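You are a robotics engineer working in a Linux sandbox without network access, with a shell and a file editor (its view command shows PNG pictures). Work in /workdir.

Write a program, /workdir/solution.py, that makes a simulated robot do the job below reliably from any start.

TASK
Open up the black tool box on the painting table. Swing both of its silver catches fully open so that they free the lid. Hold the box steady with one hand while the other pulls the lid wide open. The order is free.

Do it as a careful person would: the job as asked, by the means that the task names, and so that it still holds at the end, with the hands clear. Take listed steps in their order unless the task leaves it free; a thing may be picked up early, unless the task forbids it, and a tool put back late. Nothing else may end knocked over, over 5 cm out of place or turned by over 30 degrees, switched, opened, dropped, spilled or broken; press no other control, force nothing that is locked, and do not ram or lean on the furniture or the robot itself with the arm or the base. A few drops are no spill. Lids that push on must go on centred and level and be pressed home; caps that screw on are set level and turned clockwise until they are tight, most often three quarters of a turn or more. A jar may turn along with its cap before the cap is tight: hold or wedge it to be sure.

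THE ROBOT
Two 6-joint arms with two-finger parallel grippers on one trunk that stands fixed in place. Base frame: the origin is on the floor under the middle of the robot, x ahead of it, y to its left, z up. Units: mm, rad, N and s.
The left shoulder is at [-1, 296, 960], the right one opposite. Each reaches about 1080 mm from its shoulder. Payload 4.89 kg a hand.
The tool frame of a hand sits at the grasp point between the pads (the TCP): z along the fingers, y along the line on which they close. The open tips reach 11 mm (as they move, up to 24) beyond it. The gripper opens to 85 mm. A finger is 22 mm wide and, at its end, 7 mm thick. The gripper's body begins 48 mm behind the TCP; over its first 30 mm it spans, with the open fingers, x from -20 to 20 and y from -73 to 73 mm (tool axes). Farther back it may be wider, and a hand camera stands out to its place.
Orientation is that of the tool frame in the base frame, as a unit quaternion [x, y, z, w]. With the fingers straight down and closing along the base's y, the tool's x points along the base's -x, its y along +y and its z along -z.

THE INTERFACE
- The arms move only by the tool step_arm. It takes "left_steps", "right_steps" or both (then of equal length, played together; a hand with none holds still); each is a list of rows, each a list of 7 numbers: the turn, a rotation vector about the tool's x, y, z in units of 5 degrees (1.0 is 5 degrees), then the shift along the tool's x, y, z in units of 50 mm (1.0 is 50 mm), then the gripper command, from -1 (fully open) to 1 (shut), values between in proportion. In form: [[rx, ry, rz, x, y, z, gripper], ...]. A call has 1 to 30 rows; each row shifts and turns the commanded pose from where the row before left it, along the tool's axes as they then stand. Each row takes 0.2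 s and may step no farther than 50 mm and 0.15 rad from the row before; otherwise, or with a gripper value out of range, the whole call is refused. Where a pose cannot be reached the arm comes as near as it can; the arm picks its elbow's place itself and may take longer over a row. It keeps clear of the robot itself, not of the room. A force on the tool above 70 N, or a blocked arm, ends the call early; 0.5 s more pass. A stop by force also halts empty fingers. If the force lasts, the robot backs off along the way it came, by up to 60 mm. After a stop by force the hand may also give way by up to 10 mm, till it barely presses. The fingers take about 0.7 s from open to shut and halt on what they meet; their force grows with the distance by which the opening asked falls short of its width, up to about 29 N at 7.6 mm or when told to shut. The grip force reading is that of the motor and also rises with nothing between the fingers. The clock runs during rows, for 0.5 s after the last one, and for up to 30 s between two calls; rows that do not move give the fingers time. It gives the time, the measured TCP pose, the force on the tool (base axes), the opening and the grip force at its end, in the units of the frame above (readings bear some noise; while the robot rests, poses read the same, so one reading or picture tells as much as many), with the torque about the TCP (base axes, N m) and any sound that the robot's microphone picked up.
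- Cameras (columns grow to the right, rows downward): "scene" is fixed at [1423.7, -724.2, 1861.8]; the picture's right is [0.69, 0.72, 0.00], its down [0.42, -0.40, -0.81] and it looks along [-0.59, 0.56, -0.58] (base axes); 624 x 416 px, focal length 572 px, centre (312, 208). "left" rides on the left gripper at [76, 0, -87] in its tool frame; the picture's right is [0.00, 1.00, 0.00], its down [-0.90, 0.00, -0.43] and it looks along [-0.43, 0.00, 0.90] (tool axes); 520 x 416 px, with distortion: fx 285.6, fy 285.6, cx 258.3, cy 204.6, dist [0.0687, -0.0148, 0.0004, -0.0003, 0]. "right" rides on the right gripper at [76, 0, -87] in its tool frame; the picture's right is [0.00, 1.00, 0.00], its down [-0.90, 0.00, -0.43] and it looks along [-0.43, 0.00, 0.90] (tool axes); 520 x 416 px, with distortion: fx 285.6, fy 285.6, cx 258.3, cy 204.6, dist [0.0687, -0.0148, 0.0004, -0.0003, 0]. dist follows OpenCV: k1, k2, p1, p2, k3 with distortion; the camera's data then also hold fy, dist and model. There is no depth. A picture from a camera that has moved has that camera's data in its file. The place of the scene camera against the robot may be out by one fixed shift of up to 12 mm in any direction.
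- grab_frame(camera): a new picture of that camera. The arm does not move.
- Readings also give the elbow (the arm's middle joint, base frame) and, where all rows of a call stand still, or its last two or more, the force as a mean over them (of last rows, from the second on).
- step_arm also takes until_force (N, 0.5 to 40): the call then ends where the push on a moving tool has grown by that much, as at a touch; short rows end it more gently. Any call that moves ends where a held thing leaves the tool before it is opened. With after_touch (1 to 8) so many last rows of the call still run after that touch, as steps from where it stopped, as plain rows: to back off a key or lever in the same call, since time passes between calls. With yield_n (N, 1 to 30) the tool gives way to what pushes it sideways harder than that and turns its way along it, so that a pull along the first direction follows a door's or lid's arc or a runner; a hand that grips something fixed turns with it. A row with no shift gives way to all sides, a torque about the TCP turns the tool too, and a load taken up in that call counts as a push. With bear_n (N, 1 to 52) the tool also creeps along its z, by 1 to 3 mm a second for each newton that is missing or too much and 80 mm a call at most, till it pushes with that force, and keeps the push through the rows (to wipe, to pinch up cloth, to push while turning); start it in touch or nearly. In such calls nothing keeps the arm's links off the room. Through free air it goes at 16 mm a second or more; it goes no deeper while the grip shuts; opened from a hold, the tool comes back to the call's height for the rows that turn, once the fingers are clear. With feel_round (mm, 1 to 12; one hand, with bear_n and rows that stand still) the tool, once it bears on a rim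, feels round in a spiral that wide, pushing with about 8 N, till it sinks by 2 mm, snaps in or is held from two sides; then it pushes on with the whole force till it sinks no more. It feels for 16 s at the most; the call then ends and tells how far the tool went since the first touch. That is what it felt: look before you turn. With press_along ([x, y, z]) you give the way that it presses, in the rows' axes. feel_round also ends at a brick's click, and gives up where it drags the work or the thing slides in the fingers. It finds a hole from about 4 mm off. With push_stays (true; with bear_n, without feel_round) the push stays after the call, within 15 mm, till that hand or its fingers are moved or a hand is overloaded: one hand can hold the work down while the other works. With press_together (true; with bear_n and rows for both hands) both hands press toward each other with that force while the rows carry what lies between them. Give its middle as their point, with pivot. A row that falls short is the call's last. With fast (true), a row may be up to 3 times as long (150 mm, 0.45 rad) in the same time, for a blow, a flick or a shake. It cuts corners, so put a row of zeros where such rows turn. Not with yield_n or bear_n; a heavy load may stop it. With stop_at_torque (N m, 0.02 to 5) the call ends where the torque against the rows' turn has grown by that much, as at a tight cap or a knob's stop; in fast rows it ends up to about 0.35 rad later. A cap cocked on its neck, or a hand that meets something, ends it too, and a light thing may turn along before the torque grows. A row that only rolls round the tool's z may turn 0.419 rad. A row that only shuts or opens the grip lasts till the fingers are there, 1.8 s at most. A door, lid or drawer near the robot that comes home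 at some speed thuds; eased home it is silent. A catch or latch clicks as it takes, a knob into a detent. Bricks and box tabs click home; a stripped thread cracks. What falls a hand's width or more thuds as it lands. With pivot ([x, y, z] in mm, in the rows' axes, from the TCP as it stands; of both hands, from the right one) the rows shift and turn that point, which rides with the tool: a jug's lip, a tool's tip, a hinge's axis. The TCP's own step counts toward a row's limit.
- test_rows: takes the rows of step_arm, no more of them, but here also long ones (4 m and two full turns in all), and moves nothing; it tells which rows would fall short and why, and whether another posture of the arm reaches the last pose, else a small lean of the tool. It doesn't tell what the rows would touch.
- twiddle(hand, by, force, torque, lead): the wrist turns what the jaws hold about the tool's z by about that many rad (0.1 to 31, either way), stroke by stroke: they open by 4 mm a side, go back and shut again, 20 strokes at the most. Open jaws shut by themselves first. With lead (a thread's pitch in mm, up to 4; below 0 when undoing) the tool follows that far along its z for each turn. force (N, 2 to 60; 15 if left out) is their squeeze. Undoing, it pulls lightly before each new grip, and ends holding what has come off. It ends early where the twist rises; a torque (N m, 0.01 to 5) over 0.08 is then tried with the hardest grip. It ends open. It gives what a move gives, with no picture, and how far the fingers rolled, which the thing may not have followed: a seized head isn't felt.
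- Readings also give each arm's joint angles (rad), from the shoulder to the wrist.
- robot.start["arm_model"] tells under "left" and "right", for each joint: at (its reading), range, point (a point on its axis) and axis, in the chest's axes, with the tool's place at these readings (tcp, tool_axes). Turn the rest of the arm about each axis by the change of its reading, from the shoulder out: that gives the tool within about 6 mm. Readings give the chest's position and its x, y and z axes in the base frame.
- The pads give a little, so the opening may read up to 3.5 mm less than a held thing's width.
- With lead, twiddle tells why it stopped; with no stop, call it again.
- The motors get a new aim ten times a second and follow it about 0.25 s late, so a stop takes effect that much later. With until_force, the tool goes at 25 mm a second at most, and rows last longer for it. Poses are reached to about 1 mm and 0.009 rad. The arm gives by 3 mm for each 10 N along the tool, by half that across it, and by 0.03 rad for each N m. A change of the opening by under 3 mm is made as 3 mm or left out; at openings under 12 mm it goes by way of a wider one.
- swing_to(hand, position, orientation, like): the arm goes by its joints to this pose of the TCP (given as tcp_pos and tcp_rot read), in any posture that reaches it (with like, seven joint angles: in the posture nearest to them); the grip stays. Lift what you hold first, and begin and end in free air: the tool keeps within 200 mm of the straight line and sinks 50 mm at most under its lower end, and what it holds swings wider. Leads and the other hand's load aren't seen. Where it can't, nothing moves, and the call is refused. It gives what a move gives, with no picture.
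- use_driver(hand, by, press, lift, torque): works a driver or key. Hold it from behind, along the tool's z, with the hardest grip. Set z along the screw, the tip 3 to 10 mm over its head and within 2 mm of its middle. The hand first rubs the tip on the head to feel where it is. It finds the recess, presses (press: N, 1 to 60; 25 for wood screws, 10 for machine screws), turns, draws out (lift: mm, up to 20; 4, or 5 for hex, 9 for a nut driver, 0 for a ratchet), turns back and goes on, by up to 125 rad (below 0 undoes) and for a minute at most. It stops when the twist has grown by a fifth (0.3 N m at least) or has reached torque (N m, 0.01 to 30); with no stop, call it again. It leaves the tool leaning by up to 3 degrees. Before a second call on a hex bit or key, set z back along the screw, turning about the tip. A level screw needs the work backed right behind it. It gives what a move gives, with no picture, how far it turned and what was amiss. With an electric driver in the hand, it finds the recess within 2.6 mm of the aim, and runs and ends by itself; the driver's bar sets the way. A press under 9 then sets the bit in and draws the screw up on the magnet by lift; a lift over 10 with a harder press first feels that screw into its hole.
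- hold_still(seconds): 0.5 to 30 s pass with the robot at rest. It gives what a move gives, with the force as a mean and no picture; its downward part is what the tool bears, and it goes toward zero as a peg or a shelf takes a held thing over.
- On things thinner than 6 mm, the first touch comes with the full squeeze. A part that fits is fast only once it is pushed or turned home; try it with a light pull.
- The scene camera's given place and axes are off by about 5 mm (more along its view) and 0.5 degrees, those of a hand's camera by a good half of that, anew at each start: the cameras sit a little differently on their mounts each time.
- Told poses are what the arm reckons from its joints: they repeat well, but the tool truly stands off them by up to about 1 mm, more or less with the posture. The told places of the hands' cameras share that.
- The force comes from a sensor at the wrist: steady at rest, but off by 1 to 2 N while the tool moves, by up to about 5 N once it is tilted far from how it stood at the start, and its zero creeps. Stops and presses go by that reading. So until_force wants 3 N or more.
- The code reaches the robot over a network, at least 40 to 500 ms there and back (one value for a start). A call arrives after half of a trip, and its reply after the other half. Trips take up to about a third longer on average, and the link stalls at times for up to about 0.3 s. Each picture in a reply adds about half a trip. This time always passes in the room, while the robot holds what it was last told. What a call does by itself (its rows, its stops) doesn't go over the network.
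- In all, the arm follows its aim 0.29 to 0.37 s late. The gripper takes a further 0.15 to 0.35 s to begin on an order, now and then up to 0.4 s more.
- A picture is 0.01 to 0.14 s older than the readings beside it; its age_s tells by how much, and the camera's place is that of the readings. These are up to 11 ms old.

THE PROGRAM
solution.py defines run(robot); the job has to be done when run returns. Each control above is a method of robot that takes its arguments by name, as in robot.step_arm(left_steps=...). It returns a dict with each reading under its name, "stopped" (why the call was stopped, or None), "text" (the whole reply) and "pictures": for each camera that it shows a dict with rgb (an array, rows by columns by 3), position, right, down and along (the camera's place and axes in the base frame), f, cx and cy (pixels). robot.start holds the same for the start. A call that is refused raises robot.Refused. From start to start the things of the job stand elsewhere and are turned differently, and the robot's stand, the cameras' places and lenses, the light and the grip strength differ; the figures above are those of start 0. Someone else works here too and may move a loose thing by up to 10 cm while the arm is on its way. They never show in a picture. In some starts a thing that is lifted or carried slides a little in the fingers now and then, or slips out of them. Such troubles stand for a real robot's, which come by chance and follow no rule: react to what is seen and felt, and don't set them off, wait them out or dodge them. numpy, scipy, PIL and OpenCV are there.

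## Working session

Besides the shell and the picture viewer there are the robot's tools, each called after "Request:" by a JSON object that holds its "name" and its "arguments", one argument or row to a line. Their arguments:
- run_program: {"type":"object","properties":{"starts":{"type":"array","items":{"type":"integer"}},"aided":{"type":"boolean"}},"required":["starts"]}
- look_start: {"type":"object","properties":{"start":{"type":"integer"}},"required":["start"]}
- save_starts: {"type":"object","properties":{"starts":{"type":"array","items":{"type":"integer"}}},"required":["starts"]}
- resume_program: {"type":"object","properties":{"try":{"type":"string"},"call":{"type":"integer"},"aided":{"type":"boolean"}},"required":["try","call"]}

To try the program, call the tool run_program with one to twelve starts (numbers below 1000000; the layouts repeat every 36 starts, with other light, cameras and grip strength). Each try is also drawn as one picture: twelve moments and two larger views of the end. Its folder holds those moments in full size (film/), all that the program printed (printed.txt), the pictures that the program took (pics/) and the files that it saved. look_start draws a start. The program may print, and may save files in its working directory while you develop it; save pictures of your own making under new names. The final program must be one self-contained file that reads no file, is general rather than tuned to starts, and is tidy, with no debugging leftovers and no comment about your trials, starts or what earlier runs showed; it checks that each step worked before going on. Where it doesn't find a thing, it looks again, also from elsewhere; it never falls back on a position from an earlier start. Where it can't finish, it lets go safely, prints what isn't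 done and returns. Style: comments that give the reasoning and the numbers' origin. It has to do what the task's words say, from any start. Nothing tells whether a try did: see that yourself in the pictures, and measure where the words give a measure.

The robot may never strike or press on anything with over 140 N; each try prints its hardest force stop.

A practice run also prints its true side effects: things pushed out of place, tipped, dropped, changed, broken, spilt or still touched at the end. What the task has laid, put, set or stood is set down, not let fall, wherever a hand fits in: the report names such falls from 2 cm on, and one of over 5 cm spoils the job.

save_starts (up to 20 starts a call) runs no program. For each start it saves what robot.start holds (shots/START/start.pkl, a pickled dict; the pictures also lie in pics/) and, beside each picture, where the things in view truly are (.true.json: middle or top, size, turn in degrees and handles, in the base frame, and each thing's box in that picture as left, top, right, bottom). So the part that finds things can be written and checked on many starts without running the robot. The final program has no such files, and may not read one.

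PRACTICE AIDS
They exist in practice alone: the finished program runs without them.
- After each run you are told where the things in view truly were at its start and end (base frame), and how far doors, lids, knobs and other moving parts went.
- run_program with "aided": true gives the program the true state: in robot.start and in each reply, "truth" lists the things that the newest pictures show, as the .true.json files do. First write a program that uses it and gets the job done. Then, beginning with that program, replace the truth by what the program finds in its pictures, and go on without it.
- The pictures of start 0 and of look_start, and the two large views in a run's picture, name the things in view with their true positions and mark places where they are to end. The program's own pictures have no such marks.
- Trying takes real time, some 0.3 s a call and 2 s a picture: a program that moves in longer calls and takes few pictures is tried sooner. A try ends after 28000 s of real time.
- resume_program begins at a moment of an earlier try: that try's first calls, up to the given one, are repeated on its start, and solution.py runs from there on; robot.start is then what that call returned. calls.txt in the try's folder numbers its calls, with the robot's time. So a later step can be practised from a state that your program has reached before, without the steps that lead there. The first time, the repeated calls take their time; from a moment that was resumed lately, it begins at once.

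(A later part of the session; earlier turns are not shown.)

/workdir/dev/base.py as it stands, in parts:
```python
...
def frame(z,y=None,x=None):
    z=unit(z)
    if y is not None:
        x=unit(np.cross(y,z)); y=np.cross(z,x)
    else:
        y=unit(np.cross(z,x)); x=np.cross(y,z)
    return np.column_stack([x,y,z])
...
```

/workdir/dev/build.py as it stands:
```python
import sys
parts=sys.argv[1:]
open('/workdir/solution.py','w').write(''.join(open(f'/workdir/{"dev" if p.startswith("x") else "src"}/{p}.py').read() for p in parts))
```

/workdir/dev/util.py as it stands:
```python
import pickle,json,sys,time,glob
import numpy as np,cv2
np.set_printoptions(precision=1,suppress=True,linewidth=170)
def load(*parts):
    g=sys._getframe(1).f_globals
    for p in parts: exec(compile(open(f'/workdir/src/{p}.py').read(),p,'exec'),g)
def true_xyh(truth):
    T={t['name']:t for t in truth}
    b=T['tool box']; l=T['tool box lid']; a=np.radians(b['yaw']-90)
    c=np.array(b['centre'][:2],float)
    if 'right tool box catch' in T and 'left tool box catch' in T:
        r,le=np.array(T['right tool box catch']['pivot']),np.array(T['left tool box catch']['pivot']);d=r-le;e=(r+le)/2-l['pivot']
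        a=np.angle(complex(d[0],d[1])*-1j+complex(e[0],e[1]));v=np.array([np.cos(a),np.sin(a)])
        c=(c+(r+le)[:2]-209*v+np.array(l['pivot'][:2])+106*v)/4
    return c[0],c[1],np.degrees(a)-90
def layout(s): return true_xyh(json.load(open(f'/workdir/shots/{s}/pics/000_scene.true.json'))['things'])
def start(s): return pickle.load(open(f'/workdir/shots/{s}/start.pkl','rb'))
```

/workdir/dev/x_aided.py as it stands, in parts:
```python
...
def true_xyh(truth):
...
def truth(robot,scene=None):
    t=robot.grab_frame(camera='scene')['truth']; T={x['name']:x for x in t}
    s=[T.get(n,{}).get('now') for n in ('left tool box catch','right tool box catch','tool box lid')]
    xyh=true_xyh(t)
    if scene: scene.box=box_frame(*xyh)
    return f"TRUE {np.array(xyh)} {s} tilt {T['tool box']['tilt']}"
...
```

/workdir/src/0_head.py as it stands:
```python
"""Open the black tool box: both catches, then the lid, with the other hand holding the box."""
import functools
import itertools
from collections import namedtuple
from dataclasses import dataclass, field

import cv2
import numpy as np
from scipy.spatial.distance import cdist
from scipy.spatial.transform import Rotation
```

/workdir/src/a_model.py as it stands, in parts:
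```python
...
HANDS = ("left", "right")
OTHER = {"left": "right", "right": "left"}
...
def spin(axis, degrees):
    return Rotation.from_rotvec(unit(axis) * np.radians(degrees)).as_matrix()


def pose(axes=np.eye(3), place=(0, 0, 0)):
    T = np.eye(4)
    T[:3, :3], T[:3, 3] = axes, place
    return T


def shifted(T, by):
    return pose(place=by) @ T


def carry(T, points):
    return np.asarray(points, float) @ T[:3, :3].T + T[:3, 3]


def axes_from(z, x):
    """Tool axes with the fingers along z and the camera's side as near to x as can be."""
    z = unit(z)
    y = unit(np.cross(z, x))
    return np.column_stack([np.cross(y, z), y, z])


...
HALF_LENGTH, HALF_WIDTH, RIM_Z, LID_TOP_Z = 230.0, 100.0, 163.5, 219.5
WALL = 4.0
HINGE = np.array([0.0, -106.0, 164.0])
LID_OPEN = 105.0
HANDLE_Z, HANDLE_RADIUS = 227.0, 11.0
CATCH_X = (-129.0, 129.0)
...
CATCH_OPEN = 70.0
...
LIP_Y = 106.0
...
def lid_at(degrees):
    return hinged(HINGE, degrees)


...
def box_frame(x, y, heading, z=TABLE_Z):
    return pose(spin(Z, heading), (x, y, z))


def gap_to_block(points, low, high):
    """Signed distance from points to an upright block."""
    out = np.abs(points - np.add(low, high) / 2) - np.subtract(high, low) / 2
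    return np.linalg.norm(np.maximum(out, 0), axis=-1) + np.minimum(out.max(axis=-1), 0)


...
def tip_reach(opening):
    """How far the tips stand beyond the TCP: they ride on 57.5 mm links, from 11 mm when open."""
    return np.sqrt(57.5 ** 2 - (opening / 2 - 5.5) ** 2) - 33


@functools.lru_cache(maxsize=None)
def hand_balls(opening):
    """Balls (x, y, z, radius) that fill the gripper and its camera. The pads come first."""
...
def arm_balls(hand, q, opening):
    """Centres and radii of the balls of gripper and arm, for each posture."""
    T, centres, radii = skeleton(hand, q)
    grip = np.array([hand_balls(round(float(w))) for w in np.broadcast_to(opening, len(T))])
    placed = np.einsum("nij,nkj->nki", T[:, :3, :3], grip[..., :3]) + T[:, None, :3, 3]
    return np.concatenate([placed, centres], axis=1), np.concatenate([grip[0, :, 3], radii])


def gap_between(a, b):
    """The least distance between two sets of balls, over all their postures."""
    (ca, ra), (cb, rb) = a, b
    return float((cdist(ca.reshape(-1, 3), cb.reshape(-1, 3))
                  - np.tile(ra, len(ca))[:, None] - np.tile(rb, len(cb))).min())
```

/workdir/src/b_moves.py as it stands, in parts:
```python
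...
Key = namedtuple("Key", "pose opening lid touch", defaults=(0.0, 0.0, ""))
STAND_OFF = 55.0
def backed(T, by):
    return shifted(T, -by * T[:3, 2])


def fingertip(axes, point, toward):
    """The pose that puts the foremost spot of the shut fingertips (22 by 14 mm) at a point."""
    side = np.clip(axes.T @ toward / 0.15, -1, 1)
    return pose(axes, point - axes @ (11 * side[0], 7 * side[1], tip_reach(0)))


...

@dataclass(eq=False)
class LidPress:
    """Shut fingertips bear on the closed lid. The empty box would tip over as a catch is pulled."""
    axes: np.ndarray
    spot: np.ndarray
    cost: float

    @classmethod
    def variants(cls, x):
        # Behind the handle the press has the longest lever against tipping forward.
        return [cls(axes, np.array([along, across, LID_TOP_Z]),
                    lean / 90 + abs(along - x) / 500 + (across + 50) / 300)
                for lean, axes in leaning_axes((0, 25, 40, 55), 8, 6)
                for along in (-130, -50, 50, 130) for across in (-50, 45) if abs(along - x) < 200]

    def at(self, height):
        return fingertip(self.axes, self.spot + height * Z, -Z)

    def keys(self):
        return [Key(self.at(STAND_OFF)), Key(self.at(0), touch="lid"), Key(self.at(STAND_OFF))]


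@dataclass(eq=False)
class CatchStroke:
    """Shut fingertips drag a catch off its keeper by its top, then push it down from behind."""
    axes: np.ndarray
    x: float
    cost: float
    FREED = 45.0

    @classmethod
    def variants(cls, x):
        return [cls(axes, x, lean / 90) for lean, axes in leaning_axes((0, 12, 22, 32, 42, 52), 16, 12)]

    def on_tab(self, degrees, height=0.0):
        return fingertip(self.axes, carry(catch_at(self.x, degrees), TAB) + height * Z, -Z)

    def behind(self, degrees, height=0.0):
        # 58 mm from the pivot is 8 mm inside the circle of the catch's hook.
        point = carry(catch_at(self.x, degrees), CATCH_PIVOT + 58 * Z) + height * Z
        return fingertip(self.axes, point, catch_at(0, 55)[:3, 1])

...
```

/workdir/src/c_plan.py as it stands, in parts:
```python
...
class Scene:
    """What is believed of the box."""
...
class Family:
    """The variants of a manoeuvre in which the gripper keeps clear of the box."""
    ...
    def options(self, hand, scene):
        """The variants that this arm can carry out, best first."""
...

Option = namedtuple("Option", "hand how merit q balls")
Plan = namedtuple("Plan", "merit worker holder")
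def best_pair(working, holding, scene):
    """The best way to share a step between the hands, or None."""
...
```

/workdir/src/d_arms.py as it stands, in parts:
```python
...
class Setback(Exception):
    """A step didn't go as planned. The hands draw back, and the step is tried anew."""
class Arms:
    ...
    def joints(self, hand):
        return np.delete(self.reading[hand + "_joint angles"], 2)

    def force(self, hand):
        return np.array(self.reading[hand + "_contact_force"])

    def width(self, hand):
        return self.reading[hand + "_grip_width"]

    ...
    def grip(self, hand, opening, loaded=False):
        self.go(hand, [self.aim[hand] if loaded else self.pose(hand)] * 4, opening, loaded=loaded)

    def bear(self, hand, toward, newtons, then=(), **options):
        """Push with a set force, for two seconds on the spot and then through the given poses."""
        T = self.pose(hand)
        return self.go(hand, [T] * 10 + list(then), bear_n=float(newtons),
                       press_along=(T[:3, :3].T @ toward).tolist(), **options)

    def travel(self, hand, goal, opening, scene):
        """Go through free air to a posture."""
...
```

```bash
cd /workdir; python3 - <<'E'
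s=open('src/b_moves.py').read()
a=s.index("@dataclass(eq=False)\nclass WallBrace")
s=s[:a]+'''@dataclass(eq=False)
class RimHold:
    """Shut fingertips brace a wall till the lid stands ajar, then bear down on the bare rim.

    The body is too wide for the jaws, and the closed lid covers all of its rim.
    """
    axes: np.ndarray
    spot: np.ndarray
    inward: np.ndarray
    ajar: float
    cost: float

    @classmethod
    def variants(cls):
        spots = [((s * HALF_LENGTH, y), -s * X) for s in (1, -1) for y in (72, 35, -5)]
        spots += [((s * 195, HALF_WIDTH), -Y) for s in (1, -1)]
        found = []
        for (place, inward), yaw, dip, roll, gap in itertools.product(
                spots, range(-56, 57, 14), (8, 16, 26, 36), (0, 90, 180, 270), (44, 60)):
            z = spin(Z, yaw) @ inward * np.cos(np.radians(dip)) - Z * np.sin(np.radians(dip))
            ajar = np.degrees(np.arctan2(gap, place[1] - HINGE[1]))
            found.append(cls(axes_from(z, Z) @ spin(Z, roll), np.array([*place, RIM_Z]), inward, ajar,
                             abs(yaw) / 100 + abs(dip - 16) / 50 + 0.4 * bool(roll) + ajar / 12))
        return found

    def at_wall(self, depth):
        # 14 mm under the rim the wall stands at its full width, and the lid passes the fingers.
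        return fingertip(self.axes, self.spot - 14 * Z + depth * self.inward, self.inward)

    def on_rim(self, height, depth=0.0):
        # The fingers cross the rim's inner edge 13 mm behind their tips.
        return backed(fingertip(self.axes, self.spot + (WALL + depth) * self.inward + height * Z, -Z), -13)

    def keys(self):
        return [Key(self.at_wall(-STAND_OFF)), Key(self.at_wall(0), touch="body"),
                Key(self.on_rim(6, -30), lid=self.ajar), Key(self.on_rim(6), lid=self.ajar, touch="body"),
                *(Key(self.on_rim(0), lid=self.ajar + more, touch="body") for more in (0, 20, 40)),
                Key(self.on_rim(25, -STAND_OFF - 20), lid=LID_OPEN)]


@dataclass(eq=False)
class HandleGrip:
    """The jaws take the bar on the lid and turn with it.

    The bar lies close on the lid, so the hand can lean far along it, but hardly across it.
    """
    grip: np.ndarray
    up: np.ndarray
    lids: tuple
    cost: float
    OPENING = 46.0

    @classmethod
    def variants(cls, lids):
        found = []
        for along, lean, tilt, roll in itertools.product(
                (-50, -25, 0, 25, 50), range(-60, 61, 5), (-7, 0, 7), (0, 180)):
            axes, up = spin(X, tilt) @ spin(Y, 180 - lean) @ spin(Z, roll), spin(X, tilt) @ Z
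            # The pads reach as far round the bar as the lid lets them: to 2 mm above it.
            corner = (11 * np.clip(-axes[2, 0] / 0.15, -1, 1), 0, tip_reach(2 * HANDLE_RADIUS))
            point = (along, 0, HANDLE_Z) - (HANDLE_Z - LID_TOP_Z - 2 - 18 * abs(up[1])) * up
            found.append(cls(pose(axes, point - axes @ corner), up, lids,
                             0.6 * (lean / 60) ** 2 + abs(tilt) / 10 + abs(along) / 200))
        return found

    def at(self, degrees, height=0.0):
        return lid_at(degrees) @ shifted(self.grip, height * self.up)

    def keys(self):
        first, last = self.lids[0], self.lids[-1]
        return [Key(self.at(first, STAND_OFF), self.OPENING, first),
                *(Key(self.at(a), self.OPENING if a in (first, last) else 22, a, "lid") for a in self.lids),
                Key(self.at(last, 36), self.OPENING, last)]


@dataclass(eq=False)
class LipLift:
    """From the front, one fingertip lifts the lid by its lip and then goes under its edge.

    As the lid rises, its front wall leans over between the jaws. They pinch it before the lid's
    weight passes over the hinge, at about 72 degrees.
    """
    along: float
    yaw: float
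    dips: tuple
    roll: float
    cost: float
    PINCH_AT, PINCHED, SEATED, DEEP = 60.0, 11.0, 7.0, 28.0

    @classmethod
    def variants(cls):
        dips = ((4, -8, 15), (12, -8, 15), (12, 0, 15), (18, 0, 15), (18, 0, 28))
        return [cls(along, yaw, dip, roll,
                    abs(yaw) / 60 + abs(along) / 100 + dip[0] / 30 + (dip[1] + 8) / 20 + (dip[2] - 15) / 50)
                for along, yaw, dip, roll in itertools.product((-18, 0, 18), range(-45, 46, 5), dips, (0, 180))]

    def opening(self, degrees):
        # Wide enough for the wall where it passes the upper fingertip, with 10 mm to spare.
        return float(np.interp(degrees, (15, 30, 45, 55, self.PINCH_AT), (80, 70, 48, 34, 30)))

    def at(self, degrees, depth, opening, drop=0.0):
        """The lower pad lies under the edge of the lid, its tip so deep behind the lip."""
        level = spin(X, np.interp(degrees, (20, self.PINCH_AT, LID_OPEN), self.dips))
        axes = level @ spin(Z, self.yaw) @ np.column_stack([X, Z, -Y])
        corner = (-11 * np.clip(self.yaw / 10, -1, 1), -opening / 2, tip_reach(opening))
        edge = carry(lid_at(degrees), (self.along, HALF_WIDTH - WALL, HINGE[2]))
        tip = edge + level @ (0, LIP_Y - HALF_WIDTH + WALL - depth, -drop)
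        return pose(axes @ spin(Z, self.roll), tip - axes @ corner)

    def keys(self):
        wide = self.opening(0)
        lifted = [(a, self.opening(a)) for a in (12, 28, 44, self.PINCH_AT)]
        lifted += [(a, self.PINCHED) for a in (self.PINCH_AT, 75, 90, LID_OPEN)]
        return [Key(self.at(0, -STAND_OFF, wide, 6), wide), Key(self.at(0, 6, wide, 6), wide, 0, "body lid"),
                *(Key(self.at(a, self.DEEP, w), w, a, "body lid") for a, w in lifted),
                Key(self.at(LID_OPEN, -STAND_OFF, 40, 14), 40, LID_OPEN)]
'''
open('src/b_moves.py','w').write(s)
s=open('src/c_plan.py').read()
a=s.index("@functools.lru_cache(maxsize=None)\ndef catch_families")
s=s[:a]+'''class Planner:
    def __init__(self):
        swung = (CATCH_OPEN, CATCH_OPEN)
        self.strokes = [Family(CatchStroke.variants(x), swung) for x in CATCH_X]
        self.presses = [Family(LidPress.variants(x), (0, 0)) for x in CATCH_X]
        self.lifts = [Family(HandleGrip.variants((0, 15, 30, 45, 60, 75, 90, LID_OPEN)), swung),
                      Family(LipLift.variants(), swung)]
        self.holds = Family(RimHold.variants(), swung)
        self.carries = Family(HandleGrip.variants((0,)), (0, 0))

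    def catch(self, index, scene):
        return best_pair(self.strokes[index], self.presses[index], scene)

    def lid(self, box):
        scene = Scene(box, 0.0, (CATCH_OPEN, CATCH_OPEN))
        plans = [best_pair(lifts, self.holds, scene) for lifts in self.lifts]
        return max(filter(None, plans), key=lambda p: p.merit, default=None)

    def slide(self, scene, target):
        """The best grip on the handle that serves both where the box is and where it is to go."""
        found = []
        for hand in HANDS:
            parked = arm_balls(OTHER[hand], PARKED, 0)
            there = {o.how: o for o in self.carries.options(hand, replace(scene, box=target))}
            found += [(min(o.merit, there[o.how].merit), o) for o in self.carries.options(hand, scene)
                      if o.how in there and np.abs(o.q - there[o.how].q).max() < 0.9
                      and min(gap_between(parked, p.balls) for p in (o, there[o.how])) > 35]
        return max(found, key=lambda f: f[0], default=(0, None))[1]

    def place_for_catches(self, scene, rest):
        """The place nearest to the resting place at which the shut catches are well in reach."""
        for nearer, aside in itertools.product(range(0, 281, 35), (0, -45, 45)):
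            box = shifted(rest, (-nearer, aside, 0))
            # The table ends up to 600 mm from the robot; the box is to stand well on it.
            if box[0, 3] < 690 and nearer:
                break
            plans = (self.catch(i, replace(scene, box=box)) for i in (0, 1) if scene.catches[i] < CATCH_OPEN)
            if all(p and p.merit > 6.5 for p in plans) and self.slide(scene, box):
                return box
        return None

    def resting_place(self, home):
        """Where the lid is opened and the box stays: its own place, unless the arms can't share
        the work there. Then it is the least bit aside, well within 5 cm and 30 degrees."""
        shifts = ((0, 0), (-28, 0), (-20, 20), (-20, -20), (0, 28), (0, -28))
        nudges = sorted(itertools.product(shifts, (0, -7, 7, -13, 13, -19, 19)),
                        key=lambda n: np.hypot(*n[0]) / 28 + abs(n[1]) / 10)
        best = -np.inf, home
        for count, (shift, turn) in enumerate(nudges):
            box = shifted(home, (*shift, 0)) @ pose(spin(Z, turn))
            plan = self.lid(box)
            # A nudged box lands a little off its aim, so its plan needs more to spare.
            if plan and plan.merit > (5 if count else 2.5):
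                return box
            if plan and plan.merit > best[0]:
                best = plan.merit, box
        return best[1]
'''
s=s.replace("Option = namedtuple(","# Hands high and wide apart, fingers down.\nPARKED = np.array([-0.25, -0.15, 1.05, 0.9, np.pi / 2, 0.0])\nOption = namedtuple(")
open('src/c_plan.py','w').write(s)
s=open('src/0_head.py').read().replace("dataclass, field","dataclass, replace")
open('src/0_head.py','w').write(s)
s=open('src/a_model.py').read()
s=s.replace("def gap_to_block(",'''def offset(a, b):
    """How far two places of the box lie apart: of its middle in mm, and its turn in degrees."""
    d = np.linalg.inv(a) @ b
    return np.hypot(d[0, 3], d[1, 3]), np.degrees(np.arctan2(d[1, 0], d[0, 0]))


def corner_shift(a, b):
    shift, turn = offset(a, b)
    return shift + HALF_LENGTH * np.radians(abs(turn))


def gap_to_block(''',1)
open('src/a_model.py','w').write(s)
E
cat > src/f_job.py <<'E'


# --------------------------------------------------------------------------------------
# The job.
# --------------------------------------------------------------------------------------
def arc(first, last, step):
    """Angles from just after the first up to the last."""
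    return np.linspace(first, last, int(abs(last - first) / step) + 2)[1:]


class Job:
    def __init__(self, robot):
        self.arms, self.planner = Arms(robot), Planner()
        self.eyes = Eyes(robot, self.arms)
        self.scene = self.eyes.scene
        # Where the box belongs. Till it has been touched, that is wherever it was last seen.
        self.home, self.touched = None, False
        # What takes the hands off the box again, last entry first.
        self.exits = []

    def go(self, hand, poses, **options):
        """Move through poses that are given in the box's frame."""
        return self.arms.go(hand, [self.scene.box @ T for T in poses], **options)

    def approach(self, hand, target, what):
        """Go near the box, through what should be free air."""
        if not self.go(hand, [target], step=5, until_force=8.0):
            raise Setback(f"the {hand} hand met something on its way to {what}")

    def height_over(self, hand, target):
        return self.arms.pose(hand)[2, 3] - (self.scene.box @ target)[2, 3]

    def take_up(self, *options):
        """Bring the hands to where they wait, and see that the box is still where it was."""
        for option in options:
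            self.arms.travel(option.hand, option.q[0], option.how.keys()[0].opening, self.scene)
        planned = self.scene.box
        self.eyes.check(HANDS)
        if corner_shift(planned, self.scene.box) > 10:
            raise Setback("the box isn't where it was")
        self.touched = True

    def draw_back(self):
        while self.exits:
            self.exits.pop()()
        self.arms.park(self.scene)

    def slide_box(self, target):
        """Slide the shut box over the table by its handle."""
        option = target is not None and self.planner.slide(self.scene, target)
        if not option:
            raise Setback("the box is out of reach")
        hand, how = option.hand, option.how
        self.take_up(option)
        self.exits.append(lambda: self.let_go(hand, how.at(0, STAND_OFF), how.OPENING))
        self.take_handle(hand, how)
        start = self.scene.box
        turn = offset(start, target)[1]
        boxes = [shifted(start, s * (target - start)[:3, 3]) @ pose(spin(Z, s * turn)) for s in arc(0, 1, 0.1)]
        arrived = self.arms.go(hand, [box @ how.at(0) for box in boxes], step=8, loaded=True)
        self.eyes.expect(target if arrived else self.arms.pose(hand) @ np.linalg.inv(how.at(0)))
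        self.draw_back()
        self.eyes.survey()

    def take_handle(self, hand, how):
        self.approach(hand, how.at(0, 3), "the handle")
        self.go(hand, [how.at(0)], step=2, loaded=True)
        self.arms.grip(hand, 0, loaded=True)
        if not 17 < self.arms.width(hand) < 27:
            raise Setback("the jaws missed the handle")

    def let_go(self, hand, way_out, opening):
        self.arms.grip(hand, opening)
        self.go(hand, [way_out], step=10)

    def open_catch(self, index, attempt):
        plan = self.planner.catch(index, self.scene)
        if plan is None:
            self.slide_box(self.planner.place_for_catches(self.scene, self.planner.resting_place(self.home)))
            plan = self.planner.catch(index, self.scene)
            if plan is None:
                raise Setback("the catch is out of reach")
        hand, stroke, other, press = plan.worker.hand, plan.worker.how, plan.holder.hand, plan.holder.how
        self.take_up(plan.holder, plan.worker)

        self.exits.append(lambda: self.go(other, [press.at(STAND_OFF + 12)], step=15))
        self.approach(other, press.at(7), "the lid")
        self.arms.bear(other, -Z, 40, push_stays=True)
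        self.note(other, "press", self.height_over(other, press.at(0)))
        if abs(self.height_over(other, press.at(0))) > 8:
            raise Setback("the holding hand didn't find the lid")
        self.eyes.check([hand])

        self.exits.append(lambda: self.go(hand, [stroke.behind(45, 90)], step=15))
        self.approach(hand, stroke.on_tab(0, 7), "the catch")
        # The catch snaps off its keeper at about 12 N, and the pads' friction is 0.57.
        for newtons in (22, 34, 46)[min(attempt, 1):]:
            drag = [self.scene.box @ stroke.on_tab(a, 7) for a in arc(0, stroke.FREED, 3)]
            self.arms.bear(hand, -Z, newtons, then=drag)
            self.note(hand, "pop", self.height_over(hand, stroke.on_tab(stroke.FREED)))
            self.arms.go(hand, [shifted(self.arms.pose(hand), 35 * Z)], step=12)
            self.go(hand, [stroke.behind(37, 30)], step=12)
            # Only a freed catch leaves room for the fingertips behind it.
            if self.go(hand, [stroke.behind(37)], step=4, until_force=8.0):
                break
            self.go(hand, [stroke.behind(37, 35), stroke.on_tab(0, 25), stroke.on_tab(0, 7)], step=8)
        else:
            raise Setback("the catch didn't come off its keeper")
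        self.go(hand, [stroke.behind(a) for a in arc(37, 62, 3)])
        self.arms.bear(hand, -Z, 16 + 8 * min(attempt, 2))
        # On the back of a catch that lies on its stop, the tips stand at 75 degrees.
        height = self.height_over(hand, stroke.behind(75))
        self.note(hand, "stop", height)
        self.go(hand, [stroke.behind(50, 5)], step=8)
        self.scene.catches = tuple(CATCH_OPEN if i == index else a for i, a in enumerate(self.scene.catches))
        self.draw_back()
        if not -12 < height < 5:
            raise Setback("the catch's stop wasn't felt where it should be")

    def open_lid(self, attempt):
        shift, turn = offset(self.home, self.scene.box)
        plan = self.planner.lid(self.scene.box) if shift < 42 and abs(turn) < 25 else None
        if plan is None:
            self.slide_box(self.planner.resting_place(self.home))
            plan = self.planner.lid(self.scene.box)
            shift, turn = offset(self.home, self.scene.box)
            if plan is None or shift > 42 or abs(turn) > 25:
                raise Setback("the box doesn't stand where its lid can be opened")
        hand, lift, other, hold = plan.worker.hand, plan.worker.how, plan.holder.hand, plan.holder.how
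        self.describe(plan)
        self.take_up(plan.holder, plan.worker)
        box, by_lip = self.scene.box, isinstance(lift, LipLift)

        if by_lip:
            def carrying(degrees, depth=lift.SEATED):
                return box @ lift.at(degrees, depth, lift.opening(degrees)), lift.opening(degrees)

            self.approach(hand, lift.at(0, -6, lift.opening(0), 6), "the lip")
            self.go(hand, [lift.at(0, lift.SEATED, lift.opening(0), 6)], step=3)
        else:
            def carrying(degrees):
                return box @ lift.at(degrees), 0

            self.take_handle(hand, lift)
        self.note(hand, "engaged")

        # The box slides at about 3 N, so the brace leans on it by way, not by force.
        self.approach(other, hold.at_wall(-7), "the wall")
        self.note(other, "near")
        self.go(other, [hold.at_wall(1.5)], step=2)
        self.note(other, "brace")
        ajar = hold.ajar + 2
        angles = arc(0, ajar, 1.2)
        self.arms.move({hand: [carrying(a) for a in angles],
                        other: [(box @ hold.at_wall(1.5 + 2.5 * a / ajar), 0) for a in angles]}, loaded=True)
        self.note(hand, "ajar"); self.note(other, "ajar")
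        self.go(other, [hold.at_wall(-12), hold.on_rim(6, -30), hold.on_rim(6)], step=8, loaded=True)
        self.arms.bear(other, -Z, 16, push_stays=True)
        self.note(other, "rim", self.height_over(other, hold.on_rim(0)))

        if by_lip:
            self.arms.move({hand: [carrying(ajar, lift.DEEP)]}, step=5, loaded=True)
            self.arms.move({hand: [carrying(a, lift.DEEP) for a in arc(ajar, lift.PINCH_AT, 2.5)]}, loaded=True)

            def carrying(degrees):
                return box @ lift.at(degrees, lift.DEEP, lift.PINCHED), 0

            self.arms.move({hand: [carrying(lift.PINCH_AT)] * 5}, loaded=True)
        else:
            self.arms.move({hand: [carrying(a) for a in arc(ajar, 60, 2.5)]}, loaded=True)
        self.note(hand, "60")
        self.arms.move({hand: [carrying(a) for a in [*arc(60, 98, 2.5), *arc(98, LID_OPEN - 1, 1)]]}, loaded=True)
        self.note(hand, "104"); self.note(other, "104")
        last = lift.keys()[-1]
        self.let_go(hand, last.pose, last.opening)
        self.go(other, [hold.on_rim(18), hold.keys()[-1].pose], step=10)
        self.scene.lid = LID_OPEN
        self.draw_back()

    def persist(self, what, step, tries=4):
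        for attempt in range(tries):
            try:
                if self.eyes.lost:
                    self.eyes.survey()
                if not self.touched:
                    self.home = self.scene.box
                step(attempt)
                return True
            except Setback as setback:
                print(f"{what}: {setback}")
                self.draw_back()
                self.eyes.lost = True
        return False


def run(robot):
    job = Job(robot)
    job.arms.park(job.scene)
    for index in (0, 1):
        job.persist("catch", functools.partial(job.open_catch, index))
    job.persist("lid", job.open_lid)
    print(truth(robot))
E
cat >> src/d_arms.py <<'E'

    def park(self, scene):
        # The arm that is farther from its place may be in the other's way, so it goes first.
        for hand in sorted(HANDS, key=lambda h: -self.joints(h)[0]):
            if np.abs(self.joints(hand) - PARKED).max() > 0.05:
                self.travel(hand, PARKED, self.opening[hand], scene)
E
cat > dev/x_eyes.py <<'E'

class Eyes:
    def __init__(self,robot,arms):
        self.robot=robot; self.scene=Scene(box_frame(*true_xyh(robot.start['truth']))); self.lost=False
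    def check(self,cams): truth(self.robot,self.scene)
    def survey(self):
        a=self.scene.box; t=truth(self.robot,self.scene); self.lost=False; print('survey off by',np.array(offset(a,self.scene.box)),t)
    def expect(self,box): print('slide by',np.array(offset(self.scene.box,box))); self.scene.box=box
E
cat > dev/x_dbg.py <<'E'

def _note(self,h,tag,val=None):
    Bi=np.linalg.inv(self.scene.box);L=self.arms.reading
    NOTES.append(f"{h[0]} {tag}{'' if val is None else ' %.1f'%val} F{np.round(Bi[:3,:3]@self.arms.force(h)).astype(int)} w{L[h+'_grip_width']:.0f}")
    if tag in('stop','104','rim'): print('; '.join(NOTES)); NOTES.clear()
NOTES=[]
def _describe(self,p):
    s=p.worker.how;r=p.holder.how
    print(f'lid {p.merit:.1f}',p.worker.hand,(s.yaw,s.dips,s.roll) if isinstance(s,LipLift) else s.grip[:3,2],'holder',r.spot[:2],r.axes[:,2],r.axes[:,0],round(r.ajar))
Job.note=_note;Job.describe=_describe
_move=Arms.move
def move(self,*a,**k):
    r=_move(self,*a,**k)
    x=[l[:110] for l in self.reading['text'].split('\n') if not l.startswith(('left_','right_','chest','time')) and 'joints allow' not in l and 'click' not in l]
    if x: print('  !',self.reading['time_s'],x)
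    return r
Arms.move=move
E
python3 dev/build.py 0_head a_model b_moves c_plan d_arms x_aided x_eyes f_job x_dbg
```

```text
(no output)
```

Request:
{"name": "run_program", "arguments": {
  "starts": [0,13,7],
  "aided": true
}}

```text
start 0: the program ran to its end; ended at 348 s after 110 calls; force stops 0; side effects: none; picture: runs/018_start0/film.png
truly, at the start (base frame, mm): left tool box catch middle [956.0, -172.0, 1046.0], turned to 0.0 degrees (shut 0.0, open 70.0); right tool box catch middle [971.0, 85.0, 1046.0], turned to 0.0 degrees (shut 0.0, open 70.0); tool box middle [851.0, -37.0, 961.0], turned 87.0 degrees; tool box lid middle [854.0, -37.0, 1086.0], turned to -0.0 degrees (shut 0.0, open 105.0)
truly, at the end (base frame, mm): left tool box catch middle [986.0, -172.0, 1014.0], turned to 70.0 degrees (shut 0.0, open 70.0); right tool box catch middle [1000.0, 85.0, 1014.0], turned to 70.0 degrees (shut 0.0, open 70.0); tool box middle [850.0, -35.0, 962.0], turned 87.0 degrees; tool box lid middle [675.0, -26.0, 1139.0], turned to 105.0 degrees (shut 0.0, open 105.0)
truly, parts that move: left tool box catch turns from 0 (shut) to 70 (open) degrees: 0 at the start, 0 to 70 on the way, 70 at the end; right tool box catch turns from 0 (shut) to 70 (open) degrees: 0 at the start, 0 to 70 on the way, 70 at the end; tool box lid turns from 0 (shut) to 105 (open) degrees: -0 at the start, -0 to 105 on the way, 105 at the end
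slide by [140.  -0.]
survey off by [ 0.2 -0.1] TRUE [711.  -37.2 -93.4] [0.0, 0.0, -0.0] tilt 0
r press -0.0 F[ 0  1 38] w0; l pop -10.4 F[ 1 19  9] w0; l stop -2.7 F[-2  2 15] w0
  ! 136.8 ['stopped in row 6 (right hand): the force on the tool changed by as much as was asked; the commanded pose now l']
l press -1.7 F[ 0 -1 40] w0; r pop -63.0 F[ 1 10  3] w0; r pop -28.1 F[ 3 17 14] w0; r stop 6.8 F[ 2 -3 15] w0
catch: the catch's stop wasn't felt where it should be
survey off by [ 5.7 -1.3] TRUE [705.1 -37.2 -94.6] [70.0, 70.0, -0.0] tilt 0
l press -2.0 F[ 1  3 39] w0; r pop -27.3 F[  7 -32  39] w0; r stop -1.4 F[ 1 -5 24] w0
slide by [144.7   1. ]
survey off by [ 0.8 -0.1] TRUE [850.8 -36.2 -93.4] [70.0, 70.0, -0.0] tilt 0
lid 3.6 left [ 0.9  0.  -0.5] holder [230.  72.] [-0.7  0.6 -0.3] [0.7 0.7 0. ] 19
l engaged F[ 0  3 -1] w22; r near F[ 2 -3 -1] w0; r brace F[ 3 -3 -1] w0; l ajar F[-2  2 -9] w22; r ajar F[ 6 -3  0] w0; r rim 5.9 F[ 4 -3 15] w0
l 60 F[-4  3 -5] w22; l 104 F[-1 -1 -2] w22
r 104 F[ 5  1 16] w0
TRUE [850.3 -35.6 -93.1] [70.0, 70.0, 105.0] tilt 0

start 13: the program ran to its end; ended at 237 s after 89 calls; force stops 0; side effects: none; picture: runs/018_start13/film.png
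truly, at the start (base frame, mm): left tool box catch middle [983.0, -23.0, 1046.0], turned to 0.0 degrees (shut 0.0, open 70.0); right tool box catch middle [835.0, 188.0, 1046.0], turned to 0.0 degrees (shut 0.0, open 70.0); tool box middle [817.0, 18.0, 961.0], turned 125.0 degrees; tool box lid middle [820.0, 20.0, 1086.0], turned to -0.0 degrees (shut 0.0, open 105.0)
truly, at the end (base frame, mm): left tool box catch middle [930.0, -66.0, 1046.0], turned to 0.0 degrees (shut 0.0, open 70.0); right tool box catch middle [815.0, 166.0, 1014.0], turned to 70.0 degrees (shut 0.0, open 70.0); tool box middle [766.0, -21.0, 962.0], turned 123.0 degrees; tool box lid middle [768.0, -19.0, 1086.0], turned to -0.0 degrees (shut 0.0, open 105.0)
truly, parts that move: left tool box catch turns from 0 (shut) to 70 (open) degrees: 0 at the start, 0 to 0 on the way, 0 at the end; right tool box catch turns from 0 (shut) to 70 (open) degrees: 0 at the start, 0 to 70 on the way, 70 at the end; tool box lid turns from 0 (shut) to 105 (open) degrees: -0 at the start, -0 to 0.1 on the way, -0 at the end
r press -0.6 F[ 1  2 40] w0; l pop 1.5 F[ 6 18 14] w0; l stop -4.6 F[-2 -2 16] w0
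slide by [34.8 12.8]
survey off by [ 0.7 -7. ] TRUE [782.8  18.3 -48.9] [0.0, 70.0, -0.0] tilt 0
catch: the catch is out of reach
survey off by [0. 0.] TRUE [782.8  18.3 -48.9] [0.0, 70.0, -0.0] tilt 0
slide by [0.7 7. ]
survey off by [ 0.5 -6.9] TRUE [782.6  18.1 -48.9] [0.0, 70.0, -0.0] tilt 0
catch: the catch is out of reach
survey off by [0. 0.] TRUE [782.6  18.1 -48.9] [0.0, 70.0, -0.0] tilt 0
slide by [0.5 6.9]
survey off by [ 0.2 -6.9] TRUE [782.1  18.  -48.8] [0.0, 70.0, -0.0] tilt 0
catch: the catch is out of reach
survey off by [ 0. -0.] TRUE [782.1  18.  -48.8] [0.0, 70.0, -0.0] tilt 0
slide by [0.2 6.9]
survey off by [ 0.4 -6.3] TRUE [782.5  18.4 -48.3] [0.0, 70.0, -0.0] tilt 0
catch: the catch is out of reach
survey off by [ 0. -0.] TRUE [782.5  18.4 -48.3] [0.0, 70.0, -0.0] tilt 0
lid 5.4 right [ 0.8  0.  -0.6] holder [-230.   72.] [ 0.9  0.2 -0.3] [ 0.2 -1.   0. ] 14
r engaged F[-1 -2  2] w22; l near F[ 1  2 -1] w0; l brace F[ 1  2 -1] w0; r ajar F[ -1   1 -17] w22; l ajar F[ 1  2 -1] w0; l rim -6.5 F[-9  4 16] w0
  ! 204.3 ['stopped in row 7 (right hand): the held thing left the tool; the commanded pose is now the measured one']
r 60 F[-1  0  1] w0; r 104 F[0 2 1] w0
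l 104 F[ 1  2 -1] w0
TRUE [765.8 -20.5 -56.5] [0.0, 70.0, -0.0] tilt 0

start 7: the program ran to its end; ended at 199 s after 61 calls; force stops 0; side effects: none; picture: runs/018_start7/film.png
truly, at the start (base frame, mm): left tool box catch middle [859.0, 163.0, 1046.0], turned to 0.0 degrees (shut 0.0, open 70.0); right tool box catch middle [718.0, -53.0, 1046.0], turned to 0.0 degrees (shut 0.0, open 70.0); tool box middle [883.0, -6.0, 961.0], turned -123.0 degrees; tool box lid middle [880.0, -4.0, 1086.0], turned to -0.0 degrees (shut 0.0, open 105.0)
truly, at the end (base frame, mm): left tool box catch middle [842.0, 171.0, 1014.0], turned to 70.0 degrees (shut 0.0, open 70.0); right tool box catch middle [707.0, -48.0, 1014.0], turned to 70.0 degrees (shut 0.0, open 70.0); tool box middle [896.0, -14.0, 962.0], turned -122.0 degrees; tool box lid middle [1045.0, -105.0, 1139.0], turned to 105.0 degrees (shut 0.0, open 105.0)
truly, parts that move: left tool box catch turns from 0 (shut) to 70 (open) degrees: 0 at the start, 0 to 70 on the way, 70 at the end; right tool box catch turns from 0 (shut) to 70 (open) degrees: 0 at the start, 0 to 70 on the way, 70 at the end; tool box lid turns from 0 (shut) to 105 (open) degrees: -0 at the start, -0 to 105 on the way, 105 at the end
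r press -0.2 F[ 0  0 41] w0; l pop -2.9 F[ 0 17 15] w0; l stop -4.1 F[-2  1 15] w0
r press -0.7 F[ 2 -1 41] w0; l pop -5.5 F[ 0 17 11] w0; l stop -5.6 F[ 0 -3 16] w0
lid 5.2 right (25, (18, 0, 15), 0) holder [195. 100.] [-0.2 -0.9 -0.4] [-0.1 -0.4  0.9] 12
r engaged F[-2  4  1] w80; l near F[ 0  5 -1] w0; l brace F[0 5 1] w0; r ajar F[-1  3 -3] w80; l ajar F[ 0  6 -1] w0; l rim 1.3 F[ 1  2 15] w0
r 60 F[-3  3  1] w14; r 104 F[ 8 -1 14] w11
l 104 F[-4  0 16] w0
TRUE [895.9 -13.5  58.4] [70.0, 70.0, 105.0] tilt 0
```

```bash
cd /workdir; sed -n 22,44p runs/018_start0/calls.txt | tr '\n' ';'; echo; sed -n 36,52p runs/018_start7/calls.txt | tr '\n' ';'; cat > dev/t.py <<'E'
from util import *
load('0_head','a_model','b_moves','c_plan')
np.set_printoptions(precision=2)
P=Planner()
sc=Scene(box_frame(711,-37.2,-93.4),0,(0,0))
for i in (0,1):
    p=P.catch(i,sc);v=p.worker.how;print(p.merit,p.worker.hand,v.axes[:,2],v.axes[:,0],v.axes[:,1],p.worker.q[1:6,2])
E
python3 dev/t.py
```

```text
22 68.9 s step_arm;23 70.6 s step_arm;24 73.1 s step_arm;25 75.7 s step_arm;26 78.6 s step_arm;27 80.2 s step_arm;28 82.5 s step_arm;29 84.4 s step_arm;30 90.4 s step_arm;31 98.3 s step_arm;32 99.5 s step_arm;33 106.4 s step_arm;34 113.4 s step_arm;35 115.1 s step_arm;36 115.2 s grab_frame;37 118.2 s step_arm;38 121.1 s step_arm;39 121.2 s grab_frame;40 125.2 s step_arm;41 131.3 s step_arm;42 132.8 s step_arm;43 135.0 s step_arm;44 136.8 s step_arm;
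36 110.4 s step_arm;37 115.7 s step_arm;38 121.8 s step_arm;39 128.9 s step_arm;40 130.4 s step_arm;41 137.4 s step_arm;42 139.8 s step_arm;43 140.1 s grab_frame;44 143.4 s step_arm;45 145.4 s step_arm;46 148.5 s step_arm;47 150.5 s step_arm;48 153.8 s step_arm;49 157.2 s step_arm;50 160.2 s step_arm;51 162.1 s step_arm;52 166.9 s step_arm;7.013006087765824 left [ 0.79  0.   -0.62] [0.31 0.87 0.39] [ 0.53 -0.5   0.68] [0.8  0.58 0.84 0.79 0.78]
8.478992126030896 right [-0.15  0.15 -0.98] [0.27 0.96 0.1 ] [ 0.95 -0.25 -0.18] [0.87 0.72 0.92 0.89 0.9 ]
```

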